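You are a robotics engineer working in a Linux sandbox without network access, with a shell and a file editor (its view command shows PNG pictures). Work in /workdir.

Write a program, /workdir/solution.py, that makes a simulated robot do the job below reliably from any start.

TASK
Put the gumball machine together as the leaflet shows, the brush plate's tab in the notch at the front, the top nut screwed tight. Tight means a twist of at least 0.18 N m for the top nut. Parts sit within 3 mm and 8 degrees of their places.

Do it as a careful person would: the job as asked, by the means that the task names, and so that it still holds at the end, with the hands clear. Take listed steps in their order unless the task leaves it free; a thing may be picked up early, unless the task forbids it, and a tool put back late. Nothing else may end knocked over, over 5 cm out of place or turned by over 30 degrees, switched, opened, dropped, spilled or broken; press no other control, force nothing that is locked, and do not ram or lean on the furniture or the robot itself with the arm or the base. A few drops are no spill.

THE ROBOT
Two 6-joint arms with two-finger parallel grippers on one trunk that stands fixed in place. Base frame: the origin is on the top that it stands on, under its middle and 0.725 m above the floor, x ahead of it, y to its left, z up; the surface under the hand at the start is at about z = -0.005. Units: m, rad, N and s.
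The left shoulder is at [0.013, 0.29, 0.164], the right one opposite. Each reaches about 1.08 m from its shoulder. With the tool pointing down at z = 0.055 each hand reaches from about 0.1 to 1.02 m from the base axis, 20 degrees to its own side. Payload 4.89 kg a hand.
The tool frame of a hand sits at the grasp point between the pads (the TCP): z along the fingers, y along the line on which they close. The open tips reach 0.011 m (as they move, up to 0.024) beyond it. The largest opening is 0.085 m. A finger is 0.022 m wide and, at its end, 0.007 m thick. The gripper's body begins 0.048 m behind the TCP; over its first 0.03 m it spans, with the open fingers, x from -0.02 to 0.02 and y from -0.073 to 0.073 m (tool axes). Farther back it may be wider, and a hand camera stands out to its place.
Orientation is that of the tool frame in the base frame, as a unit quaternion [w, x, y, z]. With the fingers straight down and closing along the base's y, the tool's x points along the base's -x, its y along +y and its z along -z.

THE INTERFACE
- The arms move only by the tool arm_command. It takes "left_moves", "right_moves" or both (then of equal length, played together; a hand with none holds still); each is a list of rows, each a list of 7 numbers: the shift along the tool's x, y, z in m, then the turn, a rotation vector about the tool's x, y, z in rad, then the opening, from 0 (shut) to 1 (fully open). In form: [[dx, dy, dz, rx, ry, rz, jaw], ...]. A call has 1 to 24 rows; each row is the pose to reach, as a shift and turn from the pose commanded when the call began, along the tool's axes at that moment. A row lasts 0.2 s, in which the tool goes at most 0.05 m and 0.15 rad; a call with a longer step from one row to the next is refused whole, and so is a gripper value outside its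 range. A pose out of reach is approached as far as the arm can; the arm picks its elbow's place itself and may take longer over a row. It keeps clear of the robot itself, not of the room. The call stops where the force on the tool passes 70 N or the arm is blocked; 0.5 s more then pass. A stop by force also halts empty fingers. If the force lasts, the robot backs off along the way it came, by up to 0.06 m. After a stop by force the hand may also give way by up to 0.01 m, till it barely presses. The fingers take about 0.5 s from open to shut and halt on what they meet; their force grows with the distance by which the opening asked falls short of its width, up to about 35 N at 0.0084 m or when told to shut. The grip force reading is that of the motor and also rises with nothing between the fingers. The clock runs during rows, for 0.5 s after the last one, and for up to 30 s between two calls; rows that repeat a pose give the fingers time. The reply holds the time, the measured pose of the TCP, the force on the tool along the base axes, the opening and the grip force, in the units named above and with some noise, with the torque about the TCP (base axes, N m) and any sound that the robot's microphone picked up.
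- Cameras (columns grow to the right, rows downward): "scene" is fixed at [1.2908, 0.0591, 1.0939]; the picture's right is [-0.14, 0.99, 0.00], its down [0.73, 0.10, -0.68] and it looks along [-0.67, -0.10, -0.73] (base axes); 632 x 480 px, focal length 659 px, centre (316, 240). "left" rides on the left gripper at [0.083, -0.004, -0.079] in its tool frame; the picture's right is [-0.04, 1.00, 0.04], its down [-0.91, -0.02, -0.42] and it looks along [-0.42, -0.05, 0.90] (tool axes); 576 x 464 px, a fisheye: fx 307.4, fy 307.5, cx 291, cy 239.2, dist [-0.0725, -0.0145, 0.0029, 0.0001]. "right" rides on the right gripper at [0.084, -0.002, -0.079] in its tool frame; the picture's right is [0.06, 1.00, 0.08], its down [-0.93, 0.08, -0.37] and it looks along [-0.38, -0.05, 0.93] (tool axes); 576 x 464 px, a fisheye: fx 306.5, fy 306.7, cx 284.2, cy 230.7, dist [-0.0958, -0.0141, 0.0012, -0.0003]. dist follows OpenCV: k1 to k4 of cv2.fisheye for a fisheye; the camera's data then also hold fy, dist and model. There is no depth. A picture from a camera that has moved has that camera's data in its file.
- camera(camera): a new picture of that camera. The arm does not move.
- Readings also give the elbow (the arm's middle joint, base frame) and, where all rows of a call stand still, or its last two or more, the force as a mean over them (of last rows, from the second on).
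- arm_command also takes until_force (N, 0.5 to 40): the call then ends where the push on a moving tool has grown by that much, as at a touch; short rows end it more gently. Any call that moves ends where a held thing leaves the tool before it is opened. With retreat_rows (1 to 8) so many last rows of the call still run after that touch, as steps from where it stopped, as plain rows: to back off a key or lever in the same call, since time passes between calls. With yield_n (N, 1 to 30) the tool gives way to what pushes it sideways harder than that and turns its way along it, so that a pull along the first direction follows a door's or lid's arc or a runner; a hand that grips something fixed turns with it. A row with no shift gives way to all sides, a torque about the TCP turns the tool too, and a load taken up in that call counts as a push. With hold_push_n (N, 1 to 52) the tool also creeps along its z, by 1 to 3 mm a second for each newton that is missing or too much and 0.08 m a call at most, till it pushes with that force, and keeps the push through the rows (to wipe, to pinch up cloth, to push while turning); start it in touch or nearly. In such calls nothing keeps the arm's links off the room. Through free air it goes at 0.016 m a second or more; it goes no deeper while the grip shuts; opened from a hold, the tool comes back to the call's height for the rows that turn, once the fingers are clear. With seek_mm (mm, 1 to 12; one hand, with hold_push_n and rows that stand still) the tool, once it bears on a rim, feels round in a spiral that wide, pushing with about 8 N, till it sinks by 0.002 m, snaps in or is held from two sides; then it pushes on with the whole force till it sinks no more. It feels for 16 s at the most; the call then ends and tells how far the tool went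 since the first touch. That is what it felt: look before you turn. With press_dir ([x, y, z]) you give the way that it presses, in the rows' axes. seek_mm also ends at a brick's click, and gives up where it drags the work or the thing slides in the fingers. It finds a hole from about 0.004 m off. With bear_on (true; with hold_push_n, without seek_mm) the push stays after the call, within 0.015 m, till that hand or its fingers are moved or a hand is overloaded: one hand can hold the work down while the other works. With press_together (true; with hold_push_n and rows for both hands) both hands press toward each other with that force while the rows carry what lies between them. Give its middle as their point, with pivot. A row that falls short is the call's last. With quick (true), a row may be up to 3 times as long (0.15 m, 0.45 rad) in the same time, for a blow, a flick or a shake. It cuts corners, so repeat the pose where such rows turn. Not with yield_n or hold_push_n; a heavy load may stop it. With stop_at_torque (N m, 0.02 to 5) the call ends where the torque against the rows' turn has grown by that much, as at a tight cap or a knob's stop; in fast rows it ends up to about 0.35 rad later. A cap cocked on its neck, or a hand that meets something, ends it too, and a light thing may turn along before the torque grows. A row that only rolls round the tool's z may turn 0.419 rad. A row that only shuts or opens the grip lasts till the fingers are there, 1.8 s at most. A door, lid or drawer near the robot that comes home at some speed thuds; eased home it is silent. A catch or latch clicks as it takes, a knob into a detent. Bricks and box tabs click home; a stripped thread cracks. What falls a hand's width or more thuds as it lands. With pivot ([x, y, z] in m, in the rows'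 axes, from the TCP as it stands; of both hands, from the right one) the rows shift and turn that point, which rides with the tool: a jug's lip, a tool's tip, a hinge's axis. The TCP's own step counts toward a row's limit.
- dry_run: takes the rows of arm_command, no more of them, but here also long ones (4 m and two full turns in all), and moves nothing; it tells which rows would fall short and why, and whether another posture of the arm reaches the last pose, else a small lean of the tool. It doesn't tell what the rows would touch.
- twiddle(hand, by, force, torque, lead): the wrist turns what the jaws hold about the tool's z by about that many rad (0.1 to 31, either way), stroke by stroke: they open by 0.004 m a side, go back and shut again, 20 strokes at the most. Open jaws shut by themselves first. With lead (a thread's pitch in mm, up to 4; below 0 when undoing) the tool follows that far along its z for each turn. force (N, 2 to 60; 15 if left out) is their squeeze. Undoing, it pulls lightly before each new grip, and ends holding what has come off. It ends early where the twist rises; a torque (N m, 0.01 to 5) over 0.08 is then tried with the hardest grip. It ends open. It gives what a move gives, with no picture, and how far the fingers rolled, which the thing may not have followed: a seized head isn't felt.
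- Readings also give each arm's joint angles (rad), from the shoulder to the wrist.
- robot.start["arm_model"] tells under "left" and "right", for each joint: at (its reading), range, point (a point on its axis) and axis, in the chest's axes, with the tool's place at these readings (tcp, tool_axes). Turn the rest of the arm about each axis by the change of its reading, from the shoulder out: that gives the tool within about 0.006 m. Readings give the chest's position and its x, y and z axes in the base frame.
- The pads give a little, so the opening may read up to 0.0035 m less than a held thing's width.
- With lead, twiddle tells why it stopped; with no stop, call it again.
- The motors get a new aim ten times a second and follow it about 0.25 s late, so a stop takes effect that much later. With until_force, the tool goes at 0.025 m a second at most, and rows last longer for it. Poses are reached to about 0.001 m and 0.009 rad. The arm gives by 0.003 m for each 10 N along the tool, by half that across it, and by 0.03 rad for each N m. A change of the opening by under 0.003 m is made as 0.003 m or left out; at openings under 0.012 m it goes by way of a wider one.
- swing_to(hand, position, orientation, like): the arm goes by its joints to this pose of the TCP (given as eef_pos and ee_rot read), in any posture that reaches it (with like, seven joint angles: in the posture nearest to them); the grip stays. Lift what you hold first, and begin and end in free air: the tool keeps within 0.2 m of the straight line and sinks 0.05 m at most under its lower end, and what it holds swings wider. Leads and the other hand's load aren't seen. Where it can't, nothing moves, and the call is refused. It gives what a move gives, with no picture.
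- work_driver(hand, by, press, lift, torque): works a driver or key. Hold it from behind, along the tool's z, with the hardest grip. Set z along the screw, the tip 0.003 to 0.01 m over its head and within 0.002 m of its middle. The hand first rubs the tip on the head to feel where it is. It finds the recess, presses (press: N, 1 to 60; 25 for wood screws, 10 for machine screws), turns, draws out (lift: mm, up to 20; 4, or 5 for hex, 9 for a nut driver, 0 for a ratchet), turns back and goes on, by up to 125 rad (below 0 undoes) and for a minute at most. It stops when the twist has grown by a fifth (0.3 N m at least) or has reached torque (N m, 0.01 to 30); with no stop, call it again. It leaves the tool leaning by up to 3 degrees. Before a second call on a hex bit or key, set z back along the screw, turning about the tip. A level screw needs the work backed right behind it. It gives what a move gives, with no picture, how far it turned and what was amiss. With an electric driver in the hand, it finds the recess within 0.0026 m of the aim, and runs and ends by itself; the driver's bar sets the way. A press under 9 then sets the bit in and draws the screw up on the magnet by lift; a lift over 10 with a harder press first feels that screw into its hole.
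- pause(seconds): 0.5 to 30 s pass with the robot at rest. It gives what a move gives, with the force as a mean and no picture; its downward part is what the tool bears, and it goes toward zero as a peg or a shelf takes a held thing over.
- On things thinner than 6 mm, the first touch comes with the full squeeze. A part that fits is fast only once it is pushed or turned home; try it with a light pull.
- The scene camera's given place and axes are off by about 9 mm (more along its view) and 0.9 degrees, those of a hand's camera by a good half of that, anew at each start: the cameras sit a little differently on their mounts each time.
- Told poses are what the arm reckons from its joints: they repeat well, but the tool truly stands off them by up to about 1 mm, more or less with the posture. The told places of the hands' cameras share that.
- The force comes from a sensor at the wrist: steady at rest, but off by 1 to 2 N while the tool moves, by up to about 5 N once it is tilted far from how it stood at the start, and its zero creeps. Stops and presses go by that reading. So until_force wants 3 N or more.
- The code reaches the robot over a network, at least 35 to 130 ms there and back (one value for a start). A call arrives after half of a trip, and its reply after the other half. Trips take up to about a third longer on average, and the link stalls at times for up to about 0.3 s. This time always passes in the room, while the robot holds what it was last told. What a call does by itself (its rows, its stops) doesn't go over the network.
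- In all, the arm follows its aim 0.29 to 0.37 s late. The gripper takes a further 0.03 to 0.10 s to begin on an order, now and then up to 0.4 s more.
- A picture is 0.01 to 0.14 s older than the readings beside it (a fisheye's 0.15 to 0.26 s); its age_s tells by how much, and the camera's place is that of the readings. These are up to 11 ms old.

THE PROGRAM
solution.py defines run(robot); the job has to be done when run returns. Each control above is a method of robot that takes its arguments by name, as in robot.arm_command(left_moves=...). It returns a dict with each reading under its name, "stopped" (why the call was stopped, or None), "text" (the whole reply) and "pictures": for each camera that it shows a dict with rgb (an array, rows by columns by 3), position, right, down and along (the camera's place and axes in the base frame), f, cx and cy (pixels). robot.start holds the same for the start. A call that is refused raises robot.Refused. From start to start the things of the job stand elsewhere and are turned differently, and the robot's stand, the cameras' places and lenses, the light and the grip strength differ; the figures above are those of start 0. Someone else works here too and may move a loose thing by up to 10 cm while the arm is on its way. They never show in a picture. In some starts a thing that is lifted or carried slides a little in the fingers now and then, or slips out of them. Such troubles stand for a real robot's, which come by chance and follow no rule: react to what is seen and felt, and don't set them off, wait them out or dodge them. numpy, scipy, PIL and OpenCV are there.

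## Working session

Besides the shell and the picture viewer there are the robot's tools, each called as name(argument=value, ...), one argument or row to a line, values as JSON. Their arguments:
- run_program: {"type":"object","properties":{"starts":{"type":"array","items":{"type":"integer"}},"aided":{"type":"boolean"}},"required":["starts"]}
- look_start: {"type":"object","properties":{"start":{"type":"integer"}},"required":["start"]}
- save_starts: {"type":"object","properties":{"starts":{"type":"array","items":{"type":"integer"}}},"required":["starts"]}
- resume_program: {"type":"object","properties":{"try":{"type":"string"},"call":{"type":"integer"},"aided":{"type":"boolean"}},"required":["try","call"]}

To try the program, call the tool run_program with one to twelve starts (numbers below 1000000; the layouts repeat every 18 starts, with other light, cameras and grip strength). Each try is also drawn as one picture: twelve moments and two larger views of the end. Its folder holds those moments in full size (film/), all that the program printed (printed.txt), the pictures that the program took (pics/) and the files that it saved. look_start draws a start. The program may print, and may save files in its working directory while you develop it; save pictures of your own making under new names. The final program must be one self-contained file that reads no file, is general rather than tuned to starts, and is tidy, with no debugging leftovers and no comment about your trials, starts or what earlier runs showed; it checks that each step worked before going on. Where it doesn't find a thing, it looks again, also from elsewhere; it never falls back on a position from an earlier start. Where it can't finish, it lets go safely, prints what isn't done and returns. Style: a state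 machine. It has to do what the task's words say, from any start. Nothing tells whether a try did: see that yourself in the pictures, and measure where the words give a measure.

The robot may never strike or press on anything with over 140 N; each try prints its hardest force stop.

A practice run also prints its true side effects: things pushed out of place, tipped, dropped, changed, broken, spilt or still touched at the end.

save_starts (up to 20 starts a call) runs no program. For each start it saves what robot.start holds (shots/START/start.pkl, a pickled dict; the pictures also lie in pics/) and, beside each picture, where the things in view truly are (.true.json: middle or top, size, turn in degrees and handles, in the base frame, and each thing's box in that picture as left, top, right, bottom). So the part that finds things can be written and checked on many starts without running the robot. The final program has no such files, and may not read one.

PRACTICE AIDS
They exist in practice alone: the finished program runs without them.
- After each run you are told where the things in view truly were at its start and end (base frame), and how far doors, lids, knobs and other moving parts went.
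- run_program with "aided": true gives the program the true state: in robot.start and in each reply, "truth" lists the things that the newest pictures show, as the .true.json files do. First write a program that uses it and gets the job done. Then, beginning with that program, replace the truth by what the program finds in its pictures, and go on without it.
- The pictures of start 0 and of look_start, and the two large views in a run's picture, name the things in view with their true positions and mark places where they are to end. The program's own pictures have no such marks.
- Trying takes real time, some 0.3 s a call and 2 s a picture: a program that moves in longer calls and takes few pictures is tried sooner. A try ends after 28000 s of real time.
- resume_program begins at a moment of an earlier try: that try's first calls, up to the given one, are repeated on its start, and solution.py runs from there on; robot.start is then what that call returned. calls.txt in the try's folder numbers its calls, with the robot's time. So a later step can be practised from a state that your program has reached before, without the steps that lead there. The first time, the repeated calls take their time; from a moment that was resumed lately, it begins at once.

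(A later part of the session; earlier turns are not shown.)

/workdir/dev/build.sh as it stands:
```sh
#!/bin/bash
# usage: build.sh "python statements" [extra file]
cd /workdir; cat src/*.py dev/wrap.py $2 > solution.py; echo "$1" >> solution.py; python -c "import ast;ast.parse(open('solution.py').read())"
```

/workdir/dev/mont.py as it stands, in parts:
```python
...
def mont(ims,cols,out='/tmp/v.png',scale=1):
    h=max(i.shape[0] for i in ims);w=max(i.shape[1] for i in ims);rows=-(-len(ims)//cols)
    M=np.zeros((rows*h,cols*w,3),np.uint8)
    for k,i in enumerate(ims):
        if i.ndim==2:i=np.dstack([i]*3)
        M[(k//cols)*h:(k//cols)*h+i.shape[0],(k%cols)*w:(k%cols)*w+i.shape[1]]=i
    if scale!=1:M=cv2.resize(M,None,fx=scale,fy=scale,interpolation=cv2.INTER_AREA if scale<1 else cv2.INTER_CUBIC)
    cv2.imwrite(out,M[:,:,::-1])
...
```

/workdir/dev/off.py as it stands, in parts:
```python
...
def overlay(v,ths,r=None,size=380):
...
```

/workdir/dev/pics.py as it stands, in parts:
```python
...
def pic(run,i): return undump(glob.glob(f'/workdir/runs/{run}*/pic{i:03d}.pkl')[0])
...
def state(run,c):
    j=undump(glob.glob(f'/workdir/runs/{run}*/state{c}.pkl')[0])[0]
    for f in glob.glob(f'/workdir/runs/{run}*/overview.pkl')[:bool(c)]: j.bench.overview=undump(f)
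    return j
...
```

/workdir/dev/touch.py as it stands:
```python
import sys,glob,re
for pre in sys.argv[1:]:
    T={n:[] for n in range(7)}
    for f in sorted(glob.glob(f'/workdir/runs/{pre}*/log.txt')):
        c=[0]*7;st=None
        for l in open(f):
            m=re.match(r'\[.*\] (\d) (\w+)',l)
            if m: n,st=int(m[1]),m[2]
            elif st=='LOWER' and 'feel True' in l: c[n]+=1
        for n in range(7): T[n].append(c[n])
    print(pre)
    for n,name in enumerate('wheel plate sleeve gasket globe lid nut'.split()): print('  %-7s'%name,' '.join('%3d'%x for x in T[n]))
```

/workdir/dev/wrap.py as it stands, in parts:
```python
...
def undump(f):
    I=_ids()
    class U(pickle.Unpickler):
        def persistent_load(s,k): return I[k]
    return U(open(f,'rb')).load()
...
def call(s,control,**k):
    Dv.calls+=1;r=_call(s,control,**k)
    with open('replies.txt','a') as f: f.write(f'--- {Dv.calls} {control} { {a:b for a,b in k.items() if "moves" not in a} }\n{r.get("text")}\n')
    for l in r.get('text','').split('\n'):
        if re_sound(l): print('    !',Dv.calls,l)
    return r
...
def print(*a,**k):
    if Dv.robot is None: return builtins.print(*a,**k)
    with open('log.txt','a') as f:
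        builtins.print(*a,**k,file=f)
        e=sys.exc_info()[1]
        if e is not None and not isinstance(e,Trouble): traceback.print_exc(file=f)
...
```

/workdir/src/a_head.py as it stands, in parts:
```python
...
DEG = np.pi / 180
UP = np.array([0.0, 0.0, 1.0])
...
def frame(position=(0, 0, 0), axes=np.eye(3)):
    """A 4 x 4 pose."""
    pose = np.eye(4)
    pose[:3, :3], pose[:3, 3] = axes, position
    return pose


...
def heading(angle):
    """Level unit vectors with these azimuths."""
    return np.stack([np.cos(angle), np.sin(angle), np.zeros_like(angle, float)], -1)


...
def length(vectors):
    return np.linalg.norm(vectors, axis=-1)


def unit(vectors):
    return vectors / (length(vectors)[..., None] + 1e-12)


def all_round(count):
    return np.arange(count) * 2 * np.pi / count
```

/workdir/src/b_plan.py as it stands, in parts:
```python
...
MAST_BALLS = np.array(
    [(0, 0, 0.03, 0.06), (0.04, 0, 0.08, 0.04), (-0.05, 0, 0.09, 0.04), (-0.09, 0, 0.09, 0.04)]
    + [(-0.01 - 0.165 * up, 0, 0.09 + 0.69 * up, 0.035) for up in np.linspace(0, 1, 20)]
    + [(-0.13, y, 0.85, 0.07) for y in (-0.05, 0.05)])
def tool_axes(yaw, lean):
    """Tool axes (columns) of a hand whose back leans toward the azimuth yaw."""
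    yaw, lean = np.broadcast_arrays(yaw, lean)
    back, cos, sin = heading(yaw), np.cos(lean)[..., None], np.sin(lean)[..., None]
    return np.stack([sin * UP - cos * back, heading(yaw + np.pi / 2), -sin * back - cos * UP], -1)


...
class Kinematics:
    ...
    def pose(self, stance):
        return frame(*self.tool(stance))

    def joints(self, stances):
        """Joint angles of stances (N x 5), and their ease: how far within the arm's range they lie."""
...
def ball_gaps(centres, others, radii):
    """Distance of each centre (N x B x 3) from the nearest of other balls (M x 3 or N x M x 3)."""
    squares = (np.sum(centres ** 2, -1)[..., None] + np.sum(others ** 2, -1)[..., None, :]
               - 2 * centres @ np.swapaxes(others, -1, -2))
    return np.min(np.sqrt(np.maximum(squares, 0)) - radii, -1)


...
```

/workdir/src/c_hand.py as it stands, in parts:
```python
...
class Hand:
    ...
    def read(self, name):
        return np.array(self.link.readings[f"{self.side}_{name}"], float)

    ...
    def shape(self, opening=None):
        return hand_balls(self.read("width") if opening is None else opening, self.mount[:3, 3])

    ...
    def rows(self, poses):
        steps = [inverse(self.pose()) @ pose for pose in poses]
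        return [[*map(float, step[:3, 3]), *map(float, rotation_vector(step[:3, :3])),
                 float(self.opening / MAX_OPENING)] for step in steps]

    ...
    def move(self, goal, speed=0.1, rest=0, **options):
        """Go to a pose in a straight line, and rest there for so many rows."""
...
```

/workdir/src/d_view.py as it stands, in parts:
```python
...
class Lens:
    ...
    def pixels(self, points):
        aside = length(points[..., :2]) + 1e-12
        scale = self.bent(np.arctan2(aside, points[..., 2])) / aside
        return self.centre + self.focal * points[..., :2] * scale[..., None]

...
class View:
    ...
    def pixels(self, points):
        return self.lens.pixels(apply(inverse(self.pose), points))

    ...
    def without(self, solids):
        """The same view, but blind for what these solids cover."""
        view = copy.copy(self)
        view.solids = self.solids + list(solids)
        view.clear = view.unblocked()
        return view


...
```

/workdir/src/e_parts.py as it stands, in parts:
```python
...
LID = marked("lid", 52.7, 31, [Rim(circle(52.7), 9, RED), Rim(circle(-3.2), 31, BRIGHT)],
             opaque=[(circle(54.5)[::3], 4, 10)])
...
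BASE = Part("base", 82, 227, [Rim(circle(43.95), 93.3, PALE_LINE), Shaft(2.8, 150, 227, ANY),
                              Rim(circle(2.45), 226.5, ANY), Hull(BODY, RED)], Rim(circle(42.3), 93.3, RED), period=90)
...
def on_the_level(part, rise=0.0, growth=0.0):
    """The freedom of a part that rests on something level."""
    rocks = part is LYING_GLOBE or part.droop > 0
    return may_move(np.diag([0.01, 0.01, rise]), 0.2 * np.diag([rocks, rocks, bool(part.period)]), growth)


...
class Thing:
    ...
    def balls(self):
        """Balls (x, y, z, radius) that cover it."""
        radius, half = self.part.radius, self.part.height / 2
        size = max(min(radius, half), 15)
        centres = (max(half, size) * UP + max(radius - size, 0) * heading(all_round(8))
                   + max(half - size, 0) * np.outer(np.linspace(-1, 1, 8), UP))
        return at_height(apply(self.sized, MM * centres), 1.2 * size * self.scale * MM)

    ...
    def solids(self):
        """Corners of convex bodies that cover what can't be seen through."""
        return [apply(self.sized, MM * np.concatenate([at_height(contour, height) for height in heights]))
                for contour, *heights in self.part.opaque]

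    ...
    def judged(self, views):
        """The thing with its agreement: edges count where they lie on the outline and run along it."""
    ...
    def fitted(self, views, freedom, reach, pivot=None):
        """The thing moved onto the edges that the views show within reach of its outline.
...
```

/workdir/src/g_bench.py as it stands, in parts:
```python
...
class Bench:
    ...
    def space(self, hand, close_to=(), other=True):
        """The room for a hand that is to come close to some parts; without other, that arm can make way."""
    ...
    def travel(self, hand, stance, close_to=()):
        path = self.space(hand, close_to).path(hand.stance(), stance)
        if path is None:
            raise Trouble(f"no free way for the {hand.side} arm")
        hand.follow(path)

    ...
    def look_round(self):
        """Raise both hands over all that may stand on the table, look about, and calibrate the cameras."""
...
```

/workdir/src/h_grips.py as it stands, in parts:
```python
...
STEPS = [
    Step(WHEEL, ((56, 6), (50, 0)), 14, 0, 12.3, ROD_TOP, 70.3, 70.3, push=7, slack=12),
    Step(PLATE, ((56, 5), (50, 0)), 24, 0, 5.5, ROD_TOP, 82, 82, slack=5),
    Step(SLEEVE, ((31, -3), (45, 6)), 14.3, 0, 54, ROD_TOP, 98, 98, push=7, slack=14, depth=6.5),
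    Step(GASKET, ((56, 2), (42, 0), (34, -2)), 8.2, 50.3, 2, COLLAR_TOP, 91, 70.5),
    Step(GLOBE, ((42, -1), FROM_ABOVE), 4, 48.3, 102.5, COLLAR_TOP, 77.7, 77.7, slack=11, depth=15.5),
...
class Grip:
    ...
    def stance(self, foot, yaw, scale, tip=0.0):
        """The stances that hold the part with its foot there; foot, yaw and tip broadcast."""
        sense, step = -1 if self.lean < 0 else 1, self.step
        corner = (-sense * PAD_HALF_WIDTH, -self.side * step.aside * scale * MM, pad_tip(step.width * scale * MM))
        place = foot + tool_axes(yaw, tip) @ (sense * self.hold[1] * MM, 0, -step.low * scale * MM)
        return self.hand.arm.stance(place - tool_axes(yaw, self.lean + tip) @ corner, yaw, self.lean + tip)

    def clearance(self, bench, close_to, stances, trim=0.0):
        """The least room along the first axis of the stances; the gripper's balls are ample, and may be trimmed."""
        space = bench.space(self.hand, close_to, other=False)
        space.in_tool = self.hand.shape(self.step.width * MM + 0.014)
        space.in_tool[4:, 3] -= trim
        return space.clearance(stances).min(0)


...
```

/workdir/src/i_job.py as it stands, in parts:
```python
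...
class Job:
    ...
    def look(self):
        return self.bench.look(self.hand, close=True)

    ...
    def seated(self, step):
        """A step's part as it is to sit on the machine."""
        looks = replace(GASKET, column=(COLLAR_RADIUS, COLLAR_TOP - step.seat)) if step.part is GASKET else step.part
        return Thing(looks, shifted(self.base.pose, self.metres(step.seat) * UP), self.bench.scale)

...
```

```bash
cd /workdir; grep -E "^[A-Z]|fit base|grip|SEEK|RECOVER|find" runs/074_start620/log.txt | grep -v "seen 0.00" | cut -c1-170 | head -90; grep -n "leant" runs/074_start620/replies.txt; python dev/touch.py 074
```

```text
    grip left (56, 6) 0 yaws 44 413 room 27 
    fit base pic 15 agree 0.86 seen 2.00 shift [-0.9 -2.3  0.9] yaw 0.1 true-est [ 1.  3. -0.] tall +2 yaw 0
LOWER: the candy wheel does not go down to its seat
    fit base pic 25 agree 0.80 seen 1.32 shift [1.  0.9 2.3] yaw 0.8 true-est [ 1.  2. -2.] tall +2 yaw -2
    fit base pic 26 agree 0.79 seen 0.67 shift [ 0.2 -2.   0. ] yaw -1.5 true-est [1. 4. 0.] tall +2 yaw -0
    fit base pic 31 agree 0.85 seen 2.44 shift [-0.6 -1.   0. ] yaw -1.2 true-est [2. 3. 0.] tall +2 yaw -0
    grip left (56, 5) 0 yaws 364 427 room 9 
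    fit base pic 34 agree 0.86 seen 2.00 shift [ 0.8 -0.  -0.4] yaw -0.3 true-est [1. 3. 1.] tall +2 yaw -0
    fit base pic 44 agree 0.86 seen 2.25 shift [-0.2  0.   1. ] yaw 0.2 true-est [ 1.  3. -1.] tall +2 yaw -0
    grip left (31, -3) 0 yaws 7 315 room 37 
    fit base pic 47 agree 0.83 seen 2.00 shift [-2.6  2.5  0.1] yaw -0.1 true-est [4. 1. 0.] tall +2 yaw -0
    fit base pic 52 agree 0.88 seen 0.54 shift [ 0.3 -0.3  0. ] yaw 0.3 true-est [4. 1. 0.] tall +2 yaw -1
    fit base pic 57 agree 0.82 seen 2.68 shift [ 0.1 -0.3 -0.7] yaw 0.4 true-est [4. 1. 1.] tall +2 yaw -1
    grip left (56, 2) -1 yaws 0 0 room 29 
    fit base pic 60 agree 0.77 seen 2.00 shift [ 0.  -1.1  0.6] yaw -0.3 true-est [ 4.  2. -0.] tall +2 yaw -0
    fit base pic 65 agree 0.75 seen 0.36 shift [0.6 0.5 0. ] yaw 0.3 true-est [3. 2. 0.] tall +2 yaw -1
    fit base pic 70 agree 0.75 seen 2.07 shift [ 2.1  0.8 -1.9] yaw -0.2 true-est [2. 1. 2.] tall +2 yaw -0
    grip left (42, -1) -1 yaws 300 390 room 49 
    fit base pic 73 agree 0.77 seen 2.00 shift [-1.1 -2.3  1.8] yaw 0.5 true-est [ 3.  4. -1.] tall +2 yaw -1
    fit base pic 78 agree 0.64 seen 0.60 shift [-0.4  0.5  0. ] yaw 0.4 true-est [3. 3. 0.] tall +2 yaw -1
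    fit base pic 83 agree 0.69 seen 2.95 shift [0.1 0.7 1.4] yaw -0.3 true-est [ 3.  3. -1.] tall +2 yaw -0
    grip left (35, -1) 0 yaws 15 360 room 33 
    fit base pic 86 agree 0.67 seen 2.00 shift [-0.8  0.6  0.1] yaw 0.1 true-est [3. 2. 0.] tall +2 yaw -0
    fit base pic 96 agree 0.71 seen 0.37 shift [0.4 0.  0.9] yaw -0.1 true-est [ 3.  2. -0.] tall +2 yaw -0
CHOOSE: no hand can take the top nut to the machine
    grip left (35, -1) 0 yaws 15 360 room 33 
[call 370 t 654 real 812] 6 RECOVER
[call 370 t 654 real 812] 6 SEEK
    fit base pic 98 agree 0.27 seen 2.00 shift [0.1 0.9 0. ] yaw -3.4 true-est [3. 1. 0.] tall +2 yaw 3
    find top nut pic 98 False
    find top nut pic 98 False
    find top nut pic 99 ('0.83', 0.0, array([0.3385, 0.2431, 0.0026]), array([0., 0., 1.]), 'true-est [ 3. -2. -1.] tall -0')
    find top nut pic 101 ('0.59', 0.0, array([0.3389, 0.2427, 0.0026]), array([0., 0., 1.]), 'true-est [ 3. -2. -1.] tall -0')
CHOOSE: no hand can take the top nut to the machine
    grip left (35, -1) 0 yaws 15 360 room 33 
[call 382 t 680 real 837] 6 RECOVER
[call 382 t 680 real 837] 6 SEEK
    fit base pic 103 agree 0.31 seen 2.00 shift [0.2 0.5 0. ] yaw 0.3 true-est [3. 1. 0.] tall +2 yaw 3
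    find top nut pic 103 False
    find top nut pic 103 False
    find top nut pic 104 ('0.64', 0.0, array([0.342 , 0.2424, 0.0026]), array([0., 0., 1.]), 'true-est [ 0. -1. -1.] tall -0')
    find top nut pic 106 ('0.65', 0.0, array([0.3375, 0.2397, 0.0026]), array([0., 0., 1.]), 'true-est [ 4.  1. -1.] tall -0')
CHOOSE: no hand can take the top nut to the machine
    grip left (35, -1) 0 yaws 15 360 room 33 
[call 394 t 708 real 864] 6 RECOVER
[call 394 t 708 real 864] 6 SEEK
    fit base pic 108 agree 0.29 seen 2.00 shift [-0.2 -0.2  0. ] yaw 0.1 true-est [3. 1. 0.] tall +2 yaw 3
    find top nut pic 108 False
    find top nut pic 108 False
    find top nut pic 109 ('0.74', 0.0, array([0.3422, 0.243 , 0.0026]), array([0., 0., 1.]), 'true-est [-0. -2. -1.] tall -0')
    find top nut pic 111 ('0.67', 0.0, array([0.3382, 0.2397, 0.0026]), array([0., 0., 1.]), 'true-est [ 4.  1. -1.] tall -0')
CHOOSE: no hand can take the top nut to the machine
    grip left (35, -1) 0 yaws 15 360 room 33 
[call 406 t 736 real 892] 6 RECOVER
[call 406 t 736 real 892] 6 SEEK
    fit base pic 113 agree 0.30 seen 2.00 shift [-0.1  0.4  0. ] yaw 1.0 true-est [3. 0. 0.] tall +2 yaw 2
    find top nut pic 113 False
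    find top nut pic 113 False
    find top nut pic 114 ('0.67', 0.0, array([0.3423, 0.2425, 0.0026]), array([0., 0., 1.]), 'true-est [-0. -2. -1.] tall -0')
    find top nut pic 116 ('0.62', 0.0, array([0.3379, 0.2401, 0.0026]), array([0., 0., 1.]), 'true-est [ 4.  1. -1.] tall -0')
CHOOSE: no hand can take the top nut to the machine
    grip left (35, -1) 0 yaws 15 360 room 33 
[call 418 t 764 real 920] 6 RECOVER
[call 418 t 764 real 920] 6 SEEK
    fit base pic 118 agree 0.28 seen 2.00 shift [-0.3  0.1  0. ] yaw 0.6 true-est [3. 0. 0.] tall +2 yaw 1
    find top nut pic 118 False
    find top nut pic 118 False
    find top nut pic 119 ('0.71', 0.0, array([0.3419, 0.2423, 0.0026]), array([0., 0., 1.]), 'true-est [ 0. -1. -1.] tall -0')
    find top nut pic 121 ('0.68', 0.0, array([0.3378, 0.2398, 0.0026]), array([0., 0., 1.]), 'true-est [ 4.  1. -1.] tall -0')
CHOOSE: no hand can take the top nut to the machine
    grip left (35, -1) 0 yaws 15 360 room 33 
[call 430 t 791 real 947] 6 RECOVER
[call 430 t 791 real 947] 6 SEEK
    fit base pic 123 agree 0.30 seen 2.00 shift [ 0.3 -0.4  0. ] yaw -0.3 true-est [3. 1. 0.] tall +2 yaw 1
    find top nut pic 123 False
    find top nut pic 123 False
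    find top nut pic 124 ('0.69', 0.0, array([0.3417, 0.2423, 0.0026]), array([0., 0., 1.]), 'true-est [ 0. -1. -1.] tall -0')
    find top nut pic 126 ('0.70', 0.0, array([0.338 , 0.2397, 0.0026]), array([0., 0., 1.]), 'true-est [ 4.  1. -1.] tall -0')
CHOOSE: no hand can take the top nut to the machine
    grip left (35, -1) 0 yaws 15 360 room 33 
[call 442 t 819 real 976] 6 RECOVER
[call 442 t 819 real 976] 6 SEEK
    fit base pic 128 agree 0.30 seen 2.00 shift [-0. -0.  0.] yaw -0.9 true-est [3. 0. 0.] tall +2 yaw 2
    find top nut pic 128 False
    find top nut pic 128 False
    find top nut pic 129 ('0.82', 0.0, array([0.3414, 0.2417, 0.0026]), array([0., 0., 1.]), 'true-est [ 1. -1. -1.] tall -0')
    find top nut pic 131 ('0.67', 0.0, array([0.3378, 0.2398, 0.0026]), array([0., 0., 1.]), 'true-est [ 4.  1. -1.] tall -0')
CHOOSE: no hand can take the top nut to the machine
    grip left (35, -1) 0 yaws 15 360 room 33 
[call 454 t 848 real 1005] 6 RECOVER
074
  wheel    33
  plate     1
  sleeve    2
  gasket    1
  globe     1
  lid       1
  nut       0
```

```bash
cd /workdir && sed -n 1,75p runs/074_start620/log.txt | cut -c1-150; grep -n "def calibrate_aim" -A62 src/d_view.py
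```

```text
[call 0 t 0 real 0] 0 SURVEY
[call 35 t 103 real 102] 0 CHOOSE
    grip left (56, 6) 0 yaws 44 413 room 27 
[call 35 t 103 real 102] 0 SIGHT
    fit base pic 15 agree 0.86 seen 2.00 shift [-0.9 -2.3  0.9] yaw 0.1 true-est [ 1.  3. -0.] tall +2 yaw 0
[call 41 t 120 real 115] 0 APPROACH
    fit candy wheel pic 16 agree 1.00 seen 1.00 shift [-1.9 -3.3  0. ] yaw 0.1 true-est [ 1.  4. -0.] tall +0 yaw -0
    fit candy wheel pic 17 agree 1.00 seen 1.00 shift [0.  0.4 0. ] yaw 0.0 true-est [ 1.  4. -0.] tall +0 yaw -1
[call 45 t 125 real 120] 0 GRASP
    fit candy wheel pic 18 agree 0.99 seen 0.63 shift [ 0.4 -0.5  0. ] yaw 0.4 true-est [ 1.  4. -0.] tall +0 yaw 0
    hold pic 19 agree 0.89 free 0.91 slide [0.1 0.2 0.1] turn [ 0.  0. -0.] true-est [ 1.  3. -0.] tall +0 yaw 0
[call 53 t 134 real 129] 0 CARRY
    route [[0.16, 0.65, 0.03, 0.78], [0.18, 0.61, 0.03, 0.92], [0.18, 0.61, 0.25, 0.92], [0.26, 0.47, 0.25, 0.92]]
[call 55 t 142 real 138] 0 AIM
    hold pic 20 agree 0.68 free 0.67 slide [-0.2 -0.3 -0.2] turn [ 1.2 -0.  -0.8] true-est [1. 2. 0.] tall +0 yaw 1
    fit base pic 20 agree 0.00 seen 0.00 shift [0. 0. 0.] yaw 0.0 true-est [1. 3. 0.] tall +2 yaw 0
    hold pic 21 agree 0.67 free 0.67 slide [-0.1 -0.2 -0.1] turn [ 0.1 -0.  -0.1] true-est [1. 2. 0.] tall +1 yaw 0
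[call 58 t 144 real 143] 0 LOWER
    hold pic 22 agree 0.74 free 0.74 slide [0.  0.3 0. ] turn [ 0.2  0.  -0.1] true-est [1. 3. 1.] tall +0 yaw -0
    feel True h 203.4 df [ 0.7 -0.4  1.9]
    feel True h 203.4 df [-0.1  0.2  0.5]
    feel True h 203.2 df [ 0.5 -2.7  1.3]
    feel True h 203.2 df [-0.1  0.4  0.7]
    feel True h 203.3 df [-1.6  0.5  1.2]
    feel True h 203.1 df [ 0.5 -2.5  2.4]
    feel True h 203.2 df [ 2.4 -2.8  2.3]
    feel True h 203.4 df [ 2.4 -1.2  1.3]
    feel True h 203.0 df [-0.4  0.4  2.3]
    feel True h 203.0 df [0.6 0.6 1.5]
    feel True h 202.7 df [-2.2  1.   2.2]
    feel True h 202.9 df [-1.   1.7  1.8]
    feel True h 203.0 df [ 1.5 -1.6  1.1]
    feel True h 203.6 df [ 0.1  0.  -0.2]
    feel True h 203.7 df [ 0.  -0.2  1.8]
    feel True h 203.6 df [-1.9  1.2  2.1]
    feel True h 203.3 df [1.1 0.  1.3]
    feel True h 203.1 df [-0.2 -0.9  1.7]
    feel True h 203.0 df [ 2.5 -0.5  1.6]
    feel True h 202.9 df [ 2.4 -2.6  1.6]
    feel True h 203.1 df [2.2 0.9 1.9]
    feel True h 202.9 df [-1.5  3.9  1.9]
    feel True h 203.1 df [0.9 0.6 2. ]
    feel True h 203.4 df [0.5 0.6 3.1]
    feel True h 203.4 df [-0.6  0.2  1.6]
    feel True h 203.6 df [ 0.6 -1.1  2.1]
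    feel True h 203.7 df [ 0.2 -0.2  1.8]
    feel True h 203.6 df [ 0.2 -0.6  2.8]
    feel True h 203.5 df [-0.9  0.6  1.7]
    feel True h 203.3 df [0.3 0.6 1.7]
    feel True h 203.3 df [1.1 0.7 2.3]
    feel True h 202.9 df [ 2.2 -0.2  3.3]
LOWER: the candy wheel does not go down to its seat
[call 124 t 221 real 244] 0 RETRY
[call 125 t 224 real 247] 0 SIGHT
    fit base pic 25 agree 0.80 seen 1.32 shift [1.  0.9 2.3] yaw 0.8 true-est [ 1.  2. -2.] tall +2 yaw -2
[call 130 t 230 real 257] 0 AIM
    SLID pic 26 agree 0.56 free 0.69 slide [-0.5 -0.1 -0.8] turn [ 2.8  0.  -1.9] true-est [1. 3. 1.] tall +3 yaw 0
    fit base pic 26 agree 0.79 seen 0.67 shift [ 0.2 -2.   0. ] yaw -1.5 true-est [1. 4. 0.] tall +2 yaw -0
    hold pic 27 agree 0.55 free 0.66 slide [-0.1  0.1 -0.1] turn [ 0.1  0.  -0. ] true-est [1. 2. 1.] tall +4 yaw 0
[call 133 t 233 real 263] 0 LOWER
    hold pic 28 agree 0.66 free 0.76 slide [ 0.1 -0.1  0.1] turn [-0. -0.  0.] true-est [1. 2. 1.] tall +4 yaw 0
    feel False h 185.5 df [ 0.8 -0.9 -0.3]
    feel False h 140.7 df [-1.2  0.4  1.1]
    feel False h 95.4 df [ 0.5  0.3 -0.8]
    feel True h 70.5 df [0.5 0.7 1.9]
[call 140 t 254 real 290] 0 RELEASE
[call 143 t 258 real 294] 0 INSPECT
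    fit base pic 31 agree 0.85 seen 2.44 shift [-0.6 -1.   0. ] yaw -1.2 true-est [2. 3. 0.] tall +2 yaw -0
    sits True candy wheel pic 31 agree 0.90 seen 3.0 off [0.5 0.5 0.1] tilt 1.1 yaw 1.8 true-est [2. 4. 1.] tall +0 yaw 2
[call 149 t 264 real 301] 0 NEXT
[call 149 t 264 real 301] 1 CHOOSE
    grip left (56, 5) 0 yaws 364 427 room 9 
[call 149 t 264 real 301] 1 SIGHT
    fit base pic 34 agree 0.86 seen 2.00 shift [ 0.8 -0.  -0.4] yaw -0.3 true-est [1. 3. 1.] tall +2 yaw -0
[call 155 t 272 real 310] 1 APPROACH
240:def calibrate_aim(views):
241-    """Correct a hand camera's axes so that the rays to the same marks meet in all its views."""
242-    marks = [keypoints(view) for view in views]
243-    matches = []
244-    for first, second in itertools.combinations(range(len(views)), 2):
245-        (rays, descriptors), (other_rays, other_descriptors) = marks[first], marks[second]
246-        if min(len(rays), len(other_rays)) > 1:
247-            matches += [(first, second, *rays[best.queryIdx], *other_rays[best.trainIdx])
248-                        for best, rival in cv2.BFMatcher().knnMatch(descriptors, other_descriptors, k=2)
249-                        if best.distance < 0.75 * rival.distance]
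250-    matches = np.reshape(matches, (-1, 8))
251-    told = np.array([view.told for view in views])
252-
253-    def misses(values):
254-        poses = (told @ small_pose(values))[matches[:, :2].astype(int)]
255-        rays = np.einsum("npij,npj->npi", poses[..., :3, :3], matches[:, 2:].reshape(-1, 2, 3))
256-        normals = np.cross((poses[:, 1, :3, 3] - poses[:, 0, :3, 3])[:, None], rays)
257-        return np.sum(normals[:, 0] * rays[:, 1], -1) / length(length(normals))
258-
259-    values, spread = np.zeros(6), np.repeat([4 * MM, 0.5 * DEG], 3)
260-    matches = matches[np.abs(misses(values)) < 0.06]
261-    for tolerance in (0.02, 0.006, 0.002, 0.001):
262-        values = least_squares(misses, values, spread, tolerance)
263-    views[0].lens.correction = frame(axes=rotation(values[3:]))
264-    return np.sum(np.abs(misses(values)) < 0.002)
265-
266-
267-def calibrate_place(views, mount, opening):
268-    """Correct a hand camera's place so that it shows the open fingers where they are."""
269-    lens, tip, side = views[0].lens, pad_tip(opening), PAD_HALF_WIDTH
270-    blend = View(dict(rgb=np.mean([view.rgb for view in views], 0), position=mount[:3, 3],
271-                      right=mount[:3, 0], down=mount[:3, 1], along=mount[:3, 2]), lens)
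272-    edges = joined([edge for y in (opening / 2, -opening / 2) for edge in (
273-        straight_edge((-side, y, tip - 0.034), (-side, y, tip - 0.002), (0, -y, 0), DARK, 20),
274-        straight_edge((0.002 - side, y, tip), (side - 0.002, y, tip), (0, -y, 0), DARK, 12),
275-        straight_edge((side - 0.0006, y, tip - 0.0006), (side - 0.0006, 1.165 * y, tip - 0.0006),
276-                      (1, 0, 1), DARK, 8))])
277-    offset = np.zeros(3)
278-    for reach, tolerance in ((30, 3.0), (8, 1.5), (2, 0.7), (0, 0.4)):
279-        pixels, normals = edges.seen(blend, frame(offset))
280-        for finger in (edges.points[:, 1] > 0, edges.points[:, 1] < 0):
281-            pixels[finger] += best_shift(blend, pixels[finger], normals[finger], edges.shades[finger], reach)
282-        found, strength = nearest_edges(blend, pixels, normals, edges.shades, 2.5)
283-
284-        def misses(values):
285-            return np.sum((blend.pixels(edges.points + values) - found) * normals, -1)[strength > 0]
286-
287-        offset = least_squares(misses, offset, np.full(3, 5 * MM), tolerance)
288-    lens.correction[:3, 3] = -offset @ mount[:3, :3]
289-    return np.sum(np.abs(misses(offset)) < 0.7) / len(edges.points)
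```

```bash
cd /workdir && cat > dev/heights.py <<'E'
import sys,glob,re,itertools
T={n:[] for n in range(7)};N=[0]*7
for pre in sys.argv[1:]:
    for f in sorted(glob.glob(f'/workdir/runs/{pre}*/log.txt')+glob.glob(f'/workdir/runs/{pre}*/printed.txt')):
        st=None;H=[]
        for l in open(f):
            m=re.match(r'\[call.*\] (\d) (\w+)',l)
            if m:
                if st=='LOWER':
                    N[n]+=1
                    if len(H)>1:
                        G=[[H[0]]]
                        for h in H[1:]:
                            if abs(h-G[-1][0])<2.5: G[-1].append(h)
                            else: G.append([h])
                        T[n].append(f.split('/')[3].replace('_start','.')+':'+','.join('%.0fx%d'%(g[0],len(g)) for g in (G[:-1] if m[2] in('RELEASE','SCREW') and len(G[-1])==1 else G))+('' if m[2] in('RELEASE','SCREW') else '!'))
                n,st,H=min(int(m[1]),6),m[2],[]
            elif st=='LOWER' and 'feel True' in l: H.append(float(l.split()[3]))
for n,name in enumerate('wheel plate sleeve gasket globe lid nut'.split()): print(name,N[n],' '.join(T[n]))
E
python dev/heights.py 04 05 06 07
```

```text
wheel 68 041.79:201x2 041.82:202x1 041.84:202x3 041.86:203x2 044.157:201x17! 045.180:201x32! 045.182:202x2 045.184:202x8 047.205:202x7 063.302:203x2 063.303:203x5 063.310:202x6 063.313:206x1,74x7 064.401:203x9 064.403:201x1 064.404:203x3 064.405:204x15 064.407:202x2,123x1 064.408:202x7 064.411:202x1 066.501:77x7 066.502:202x1 066.505:202x3 066.508:202x2 066.510:202x1 066.511:202x3 074.620:203x32!
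plate 66 041.79:92x2,88x2,85x2 041.79:102x2,89x5,91x1,87x11 041.88:86x7 044.151:93x1,90x4,87x11 045.181:95x3,92x4,86x11 047.201:98x3,94x11,92x8 064.401:90x2,87x12 064.405:98x1,90x1 064.408:95x3,91x7,87x1,85x3 064.409:92x5,88x7,91x11,88x5,92x2,89x9,92x1! 066.510:92x1
sleeve 61 044.151:103x1 044.155:110x1 045.162:143x1 064.403:116x1 064.408:102x1 066.509:102x7 074.620:126x1
gasket 63 
globe 58 041.82:82x7 044.158:92x1 045.164:84x2,80x7 045.166:91x1 045.167:93x4 045.182:81x1 045.184:97x8,84x3,82x6 064.402:81x7 064.408:94x20 066.501:81x7 066.504:93x28 066.506:81x7 066.511:96x5,82x7
lid 59 045.165:212x4,208x4,205x10,202x4,198x2,195x1,191x8 045.184:208x5 045.185:212x2,209x3,206x8,204x39! 066.506:207x4
nut 68 041.80:227x4 041.85:226x2 041.89:226x16 044.150:229x11,226x17! 044.150:228x5,225x2 044.151:227x17! 044.151:229x12,226x5,228x12! 044.154:226x6 044.155:225x2 044.156:227x9 044.157:225x2 044.159:228x9 044.160:226x17! 044.160:225x8 044.161:227x12 045.162:224x1 045.163:226x5 045.164:228x28 045.165:226x4 045.167:225x2 045.180:228x1 045.181:226x1 045.184:225x1 063.310:227x4 064.401:228x10 064.401:227x22 064.403:226x32! 064.403:224x32! 064.405:228x4 064.408:225x3 064.409:227x4 064.410:227x3 066.502:225x3 066.504:230x22 066.504:225x1 066.506:227x5 066.511:226x11
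```

```bash
cd /workdir && cat > dev/p_mast.py <<'E'
def probe(j):
    b=j.bench;b.look_round();h=b.hands[0];R=b.hands[1]
    b.travel(h,h.arm.stance(np.array([.33,.45,.36]),.6,0))
    def gap(p):
        c,r=h.arm.balls(h.arm.stance(np.array(p),.6,0)[None],h.shape());g=ball_gaps(c,MAST_BALLS[:,:3],MAST_BALLS[:,3])[0]-r
        return '%.0f (%d) all %.0f'%(g.min()*1e3,g.argmin(),1e3*b.space(h).clearance(h.arm.stance(np.array(p),.6,0)))
    for p in [(x,y,.25) for y in (.483,.44) for x in (.28,.267,.257,.247,.237,.227)]:
        r=b.link.robot.dry_run(left_moves=h.rows([frame(p,tool_axes(.6,0))]))
        print(p,gap(p),r['text'][:260].replace('\n',' | '))
    p=(.262,.475,.27);h.move(frame(p,tool_axes(.6,0)),.05,rest=2);print(gap(p),h.pose()[:3,3],h.joints(),[l for l in b.link.readings['text'].split('\n') if 'leant' in l or 'short' in l])
    yaws=all_round(24);axes=tool_axes(yaws,75*DEG)
    for dd in (.3,.4):
        st=R.arm.stance(np.array([-.07,.03,.45])-dd*(axes@R.mount[:3,2])-axes@R.mount[:3,3],yaws,75*DEG)
        ok=np.flatnonzero(b.space(R).clearance(st)>0.03);print(ok)
        for i in ok[::2][:3]:
            try: b.travel(R,st[i]);b.look(R)
            except Trouble as e: print(e)
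E
dev/build.sh "" dev/p_mast.py
```

```text
(no output)
```

run_program(
  starts=[620],
  aided=true,
)

```text
start 620: the program ran to its end; ended at 90 s after 51 calls; force stops 0; side effects: none; picture: runs/075_start620/film.png
truly, at the start (base frame, m): candy wheel middle [0.16, 0.651, 0.004], turned -121.0 degrees; brush plate middle [0.198, 0.315, -0.001], turned -176.0 degrees; rod sleeve middle [0.257, 0.852, 0.031], turned -130.0 degrees; gasket middle [0.159, 0.846, -0.006], turned -106.0 degrees; globe middle [0.158, 0.148, 0.049], turned -172.0 degrees; gumball machine lid middle [0.34, 0.686, 0.006], turned 154.0 degrees; top nut middle [0.342, 0.241, 0.002], turned 68.0 degrees; thumb nut middle [0.404, -0.049, 0.004], turned 157.0 degrees; thumb nut middle [0.415, -0.099, 0.004], turned -180.0 degrees; scrap tray middle [0.241, -0.058, 0.004], turned -83.0 degrees; thumb nut middle [0.406, -0.164, 0.004], turned 179.0 degrees; leaflet middle [0.593, -0.246, 0.122], turned -91.0 degrees; leaflet middle [0.568, 0.791, 0.122], turned -104.0 degrees
truly, at the end (base frame, m): candy wheel middle [0.16, 0.651, 0.004], turned -121.0 degrees; brush plate middle [0.198, 0.315, -0.001], turned -176.0 degrees; rod sleeve middle [0.257, 0.852, 0.031], turned -130.0 degrees; gasket middle [0.159, 0.846, -0.006], turned -106.0 degrees; globe middle [0.158, 0.148, 0.049], turned -172.0 degrees; gumball machine lid middle [0.34, 0.686, 0.006], turned 154.0 degrees; top nut middle [0.342, 0.241, 0.002], turned 68.0 degrees; gumball machine base middle [0.258, 0.476, 0.107], turned -112.0 degrees
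```

```bash
cd /workdir && cat runs/075_start620/log.txt | cut -c1-330; rm -f /tmp/v.png; cat > /tmp/t.py <<'E'
exec(open('/workdir/dev/pics.py').read())
ims=[]
for f in sorted(glob.glob('runs/075_start620/pic*.pkl'))[10:]:
    v=undump(f)['view'];i2=v.rgb.copy()
    for x in v.balls[::2]:
        a=unit(x[:3]-v.eye);u=unit(np.cross(a,UP));w=np.cross(a,u)
        if length(x[:3]-(-.07,.03,.45))<.16: cv2.polylines(i2,[np.int32(v.pixels(x[:3]+x[3]*(heading(all_round(30))@np.array([u,w,a]))))],True,(255,255,0),1)
    ims.append(i2)
mont(ims,3,scale=1)
E
python /tmp/t.py
```

```text
(0.28, 0.483, 0.25) 21 (21) all 21 every row is in reach
(0.267, 0.483, 0.25) 11 (22) all 11 every row is in reach
(0.257, 0.483, 0.25) 4 (22) all 4 every row is in reach
(0.247, 0.483, 0.25) -3 (23) all -3 every row is in reach
(0.237, 0.483, 0.25) -10 (23) all -10 every row is in reach
(0.227, 0.483, 0.25) -21 (24) all -21 left hand would fall short: row 1 (row 1: the arm would meet the robot's body; short by 0.016 m and 0.0 rad; no clear posture reaches the last pose from here; it does with the tool turned by [-0.209, -0.14, 0.0] rad about the base axes)
(0.28, 0.44, 0.25) -5 (21) all -5 every row is in reach
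(0.267, 0.44, 0.25) -19 (21) all -19 every row is in reach
(0.257, 0.44, 0.25) -29 (21) all -29 left hand would fall short: row 1 (row 1: the arm would meet the robot's body; short by 0.007 m and 0.0 rad; no clear posture reaches the last pose from here; it does with the tool turned by [-0.262, 0.052, 0.0] rad about the base axes)
(0.247, 0.44, 0.25) -33 (21) all -33 left hand would fall short: row 1 (row 1: the arm would meet the robot's body; short by 0.018 m and 0.0 rad; no clear posture reaches the last pose from here; it does with the tool turned by [-0.262, 0.052, 0.0] rad about the base axes)
(0.237, 0.44, 0.25) -37 (22) all -37 left hand would fall short: row 1 (row 1: the arm would meet the robot's body; short by 0.029 m and 0.0 rad; no clear posture reaches the last pose from here; it does with the tool turned by [-0.209, -0.14, 0.0] rad about the base axes)
(0.227, 0.44, 0.25) -39 (22) all -39 left hand would fall short: row 1 (row 1: the arm would meet the robot's body; short by 0.039 m and 0.0 rad; no clear posture reaches the last pose from here; it does with the tool turned by [-0.262, 0.052, 0.0] rad about the base axes)
4 (22) all 4 [0.2621 0.4752 0.2701] [-0.96  -0.869  2.251  1.386  1.571 -0.363] []
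[ 0  1 21 22 23]
[ 0 21 22 23]
```

View /tmp/v.png

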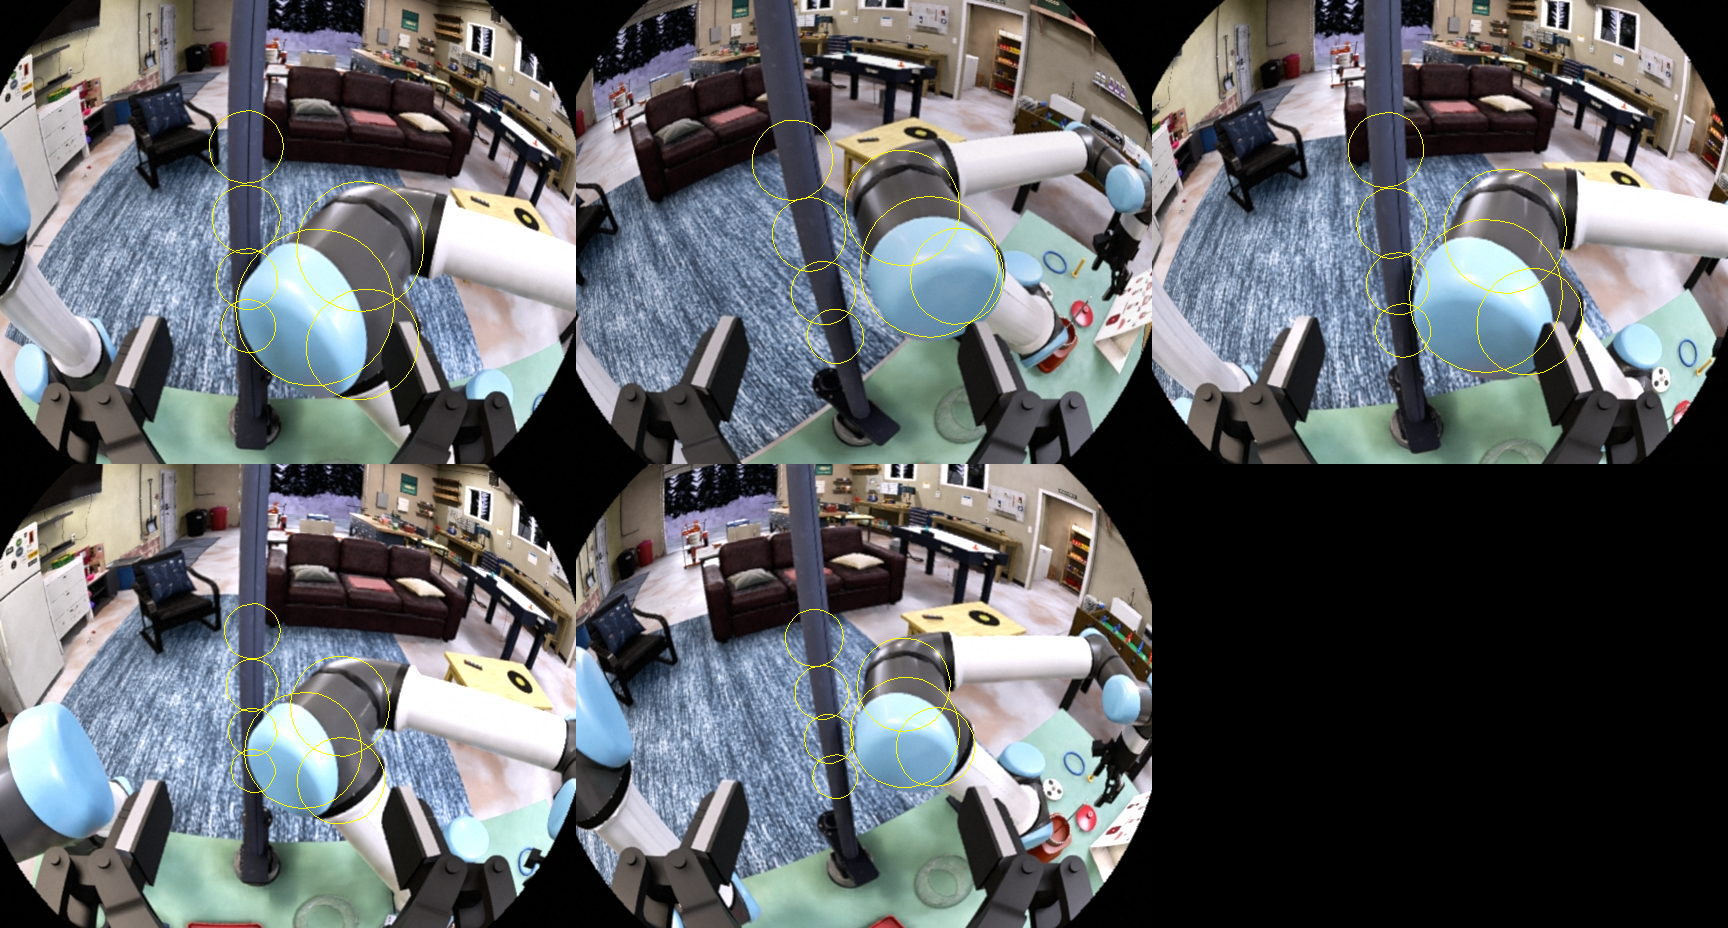

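```bash
cd /workdir && grep -n "^BASE = " -A8 src/e_parts.py; grep -n "def on_the_level" -A12 src/e_parts.py; for f in runs/0[4-7]*/log.txt; do awk -v f=$f '/^\[call/{st=$8;n=$7} st=="SEEK" && /fit base/{printf "%s:%s ", n, $6}' $f; done | tr ' ' '\n' | sort | tr '\n' ' '; cat > /tmp/t.py <<'E'
exec(open('/workdir/dev/pics.py').read())
j=state('074_start620',370);b=j.bench;lid=j.seated(STEPS[5]);ims=[]
for I in ((97,98),(102,103)):
    V=[pic('074_start620',i)['view'] for i in I]
    for W in (V,[v.without(lid.solids()) for v in V]):
        f=b.things[BASE].fitted(W,on_the_level(BASE),.012);print(f.agreement,f.seen,[f.judged([w]).agreement for w in W])
    print('lid',lid.fitted(V,on_the_level(LID),.012).agreement)
ims=[overlay(v,b.things[BASE],size=450) for v in V]
mont(ims,2,scale=1)
E
rm -f /tmp/v.png; python /tmp/t.py
```

```text
209:BASE = Part("base", 82, 227, [Rim(circle(43.95), 93.3, PALE_LINE), Shaft(2.8, 150, 227, ANY),
210-                              Rim(circle(2.45), 226.5, ANY), Hull(BODY, RED)], Rim(circle(42.3), 93.3, RED), period=90)
211-
212-LYING_GLOBE = Part("globe", 76, 115,
213-                   GLOBE.features + [Lip(circle(49.5), 57.6 + 57.1 * end, GLASS, end) for end in (1, -1)],
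214-                   Ball(66.7, 66.7, 84, SHADOW), period=180, tip=90, lying=66.7)
215-LYING_SLEEVE = Part("rod sleeve", 43, 80, [drum(7.15, 3.4, 80, YELLOW, 4), drum(14.3, 0, 3.4, YELLOW, 2)],
216-                    Ball(7.15, 10.8, 14, YELLOW), period=360, tip=95.3, lying=10.8, play=33)
217-LYING_NUT = Part("top nut", 17, 23.6, [Gleam(11.5, 11, 23.6, NOT_GREEN, 1.2), Gleam(7.4, 11, 0, NOT_GREEN, 0.75)],
238:def on_the_level(part, rise=0.0, growth=0.0):
239-    """The freedom of a part that rests on something level."""
240-    rocks = part is LYING_GLOBE or part.droop > 0
241-    return may_move(np.diag([0.01, 0.01, rise]), 0.2 * np.diag([rocks, rocks, bool(part.period)]), growth)
242-
243-
244-@dataclass
245-class Thing:
246-    """A part somewhere. seen tells how many of its outlines were in sight, agreement their share on edges."""
247-    part: Part
248-    pose: np.ndarray
249-    scale: float
250-    seen: float = 0.0
0:0.71 0:0.73 0:0.74 0:0.80 0:0.80 0:0.80 0:0.81 0:0.82 0:0.82 0:0.83 0:0.84 0:0.84 0:0.84 0:0.85 0:0.85 0:0.85 0:0.85 0:0.86 0:0.86 0:0.86 0:0.86 0:0.87 0:0.87 0:0.88 0:0.88 0:0.88 0:0.88 0:0.89 0:0.89 0:0.90 0:0.90 1:0.57 1:0.68 1:0.73 1:0.73 1:0.73 1:0.73 1:0.74 1:0.74 1:0.75 1:0.75 1:0.75 1:0.75 1:0.75 1:0.75 1:0.76 1:0.76 1:0.76 1:0.76 1:0.77 1:0.79 1:0.79 1:0.79 1:0.80 1:0.80 1:0.81 1:0.81 1:0.82 1:0.82 1:0.82 1:0.83 1:0.83 1:0.83 1:0.83 1:0.83 1:0.83 1:0.84 1:0.84 1:0.84 1:0.84 1:0.84 1:0.84 1:0.85 1:0.85 1:0.86 1:0.86 1:0.86 1:0.86 1:0.86 1:0.87 1:0.87 1:0.87 1:0.87 1:0.88 1:0.88 1:0.88 1:0.88 1:0.88 1:0.89 1:0.90 2:0.76 2:0.78 2:0.80 2:0.81 2:0.82 2:0.82 2:0.82 2:0.82 2:0.82 2:0.83 2:0.83 2:0.83 2:0.83 2:0.83 2:0.83 2:0.84 2:0.84 2:0.84 2:0.84 2:0.84 2:0.84 2:0.85 2:0.85 2:0.85 2:0.85 2:0.86 2:0.86 2:0.86 2:0.86 2:0.86 2:0.86 2:0.87 2:0.87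 2:0.87 2:0.87 2:0.87 2:0.87 2:0.88 2:0.88 2:0.88 2:0.89 2:0.89 2:0.89 2:0.89 2:0.91 3:0.63 3:0.68 3:0.68 3:0.69 3:0.69 3:0.69 3:0.71 3:0.71 3:0.71 3:0.71 3:0.71 3:0.72 3:0.72 3:0.72 3:0.73 3:0.74 3:0.74 3:0.74 3:0.75 3:0.76 3:0.76 3:0.77 3:0.77 3:0.77 3:0.78 3:0.78 3:0.79 3:0.79 3:0.79 3:0.80 3:0.80 3:0.81 3:0.82 3:0.83 3:0.83 3:0.83 3:0.85 3:0.86 3:0.87 3:0.87 4:0.68 4:0.74 4:0.75 4:0.75 4:0.76 4:0.81 4:0.81 4:0.82 4:0.83 5:0.70 5:0.72 5:0.73 5:0.75 5:0.77 5:0.85 5:0.86 5:0.86 5:0.87 5:0.88 5:0.88 5:0.88 5:0.88 5:0.88 5:0.89 5:0.90 6:0.27 6:0.27 6:0.28 6:0.28 6:0.28 6:0.29 6:0.29 6:0.29 6:0.30 6:0.30 6:0.30 6:0.31 6:0.31 6:0.32 6:0.32 6:0.34 6:0.35 6:0.36 6:0.36 6:0.38 6:0.39 6:0.39 6:0.39 6:0.40 6:0.41 6:0.41 6:0.42 6:0.83 6:0.83 6:0.84 6:0.84 6:0.85 6:0.85 6:0.85 6:0.85 6:0.86 6:0.86 6:0.86 6:0.86 6:0.87 6:0.87 6:0.87 6:0.87 6:0.87 6:0.87 6:0.87 6:0.87 6:0.88 6:0.88 6:0.88 6:0.88 6:0.89 6:0.89 6:0.89 6:0.89 6:0.90 6:0.91 6:0.92 6:0.92 6:0.93 6:0.94 0.2678921027003196 2.0 [np.float64(0.24956278283206934), np.float64(0.2862214223006777)]
0.0 0.0 [0.0, 0.0]
lid 0.6103383928330306
0.3102185209682378 2.0 [np.float64(0.36256304082687946), np.float64(0.2578740007993776)]
0.0 0.0 [0.0, 0.0]
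lid 0.7457860545562045
```

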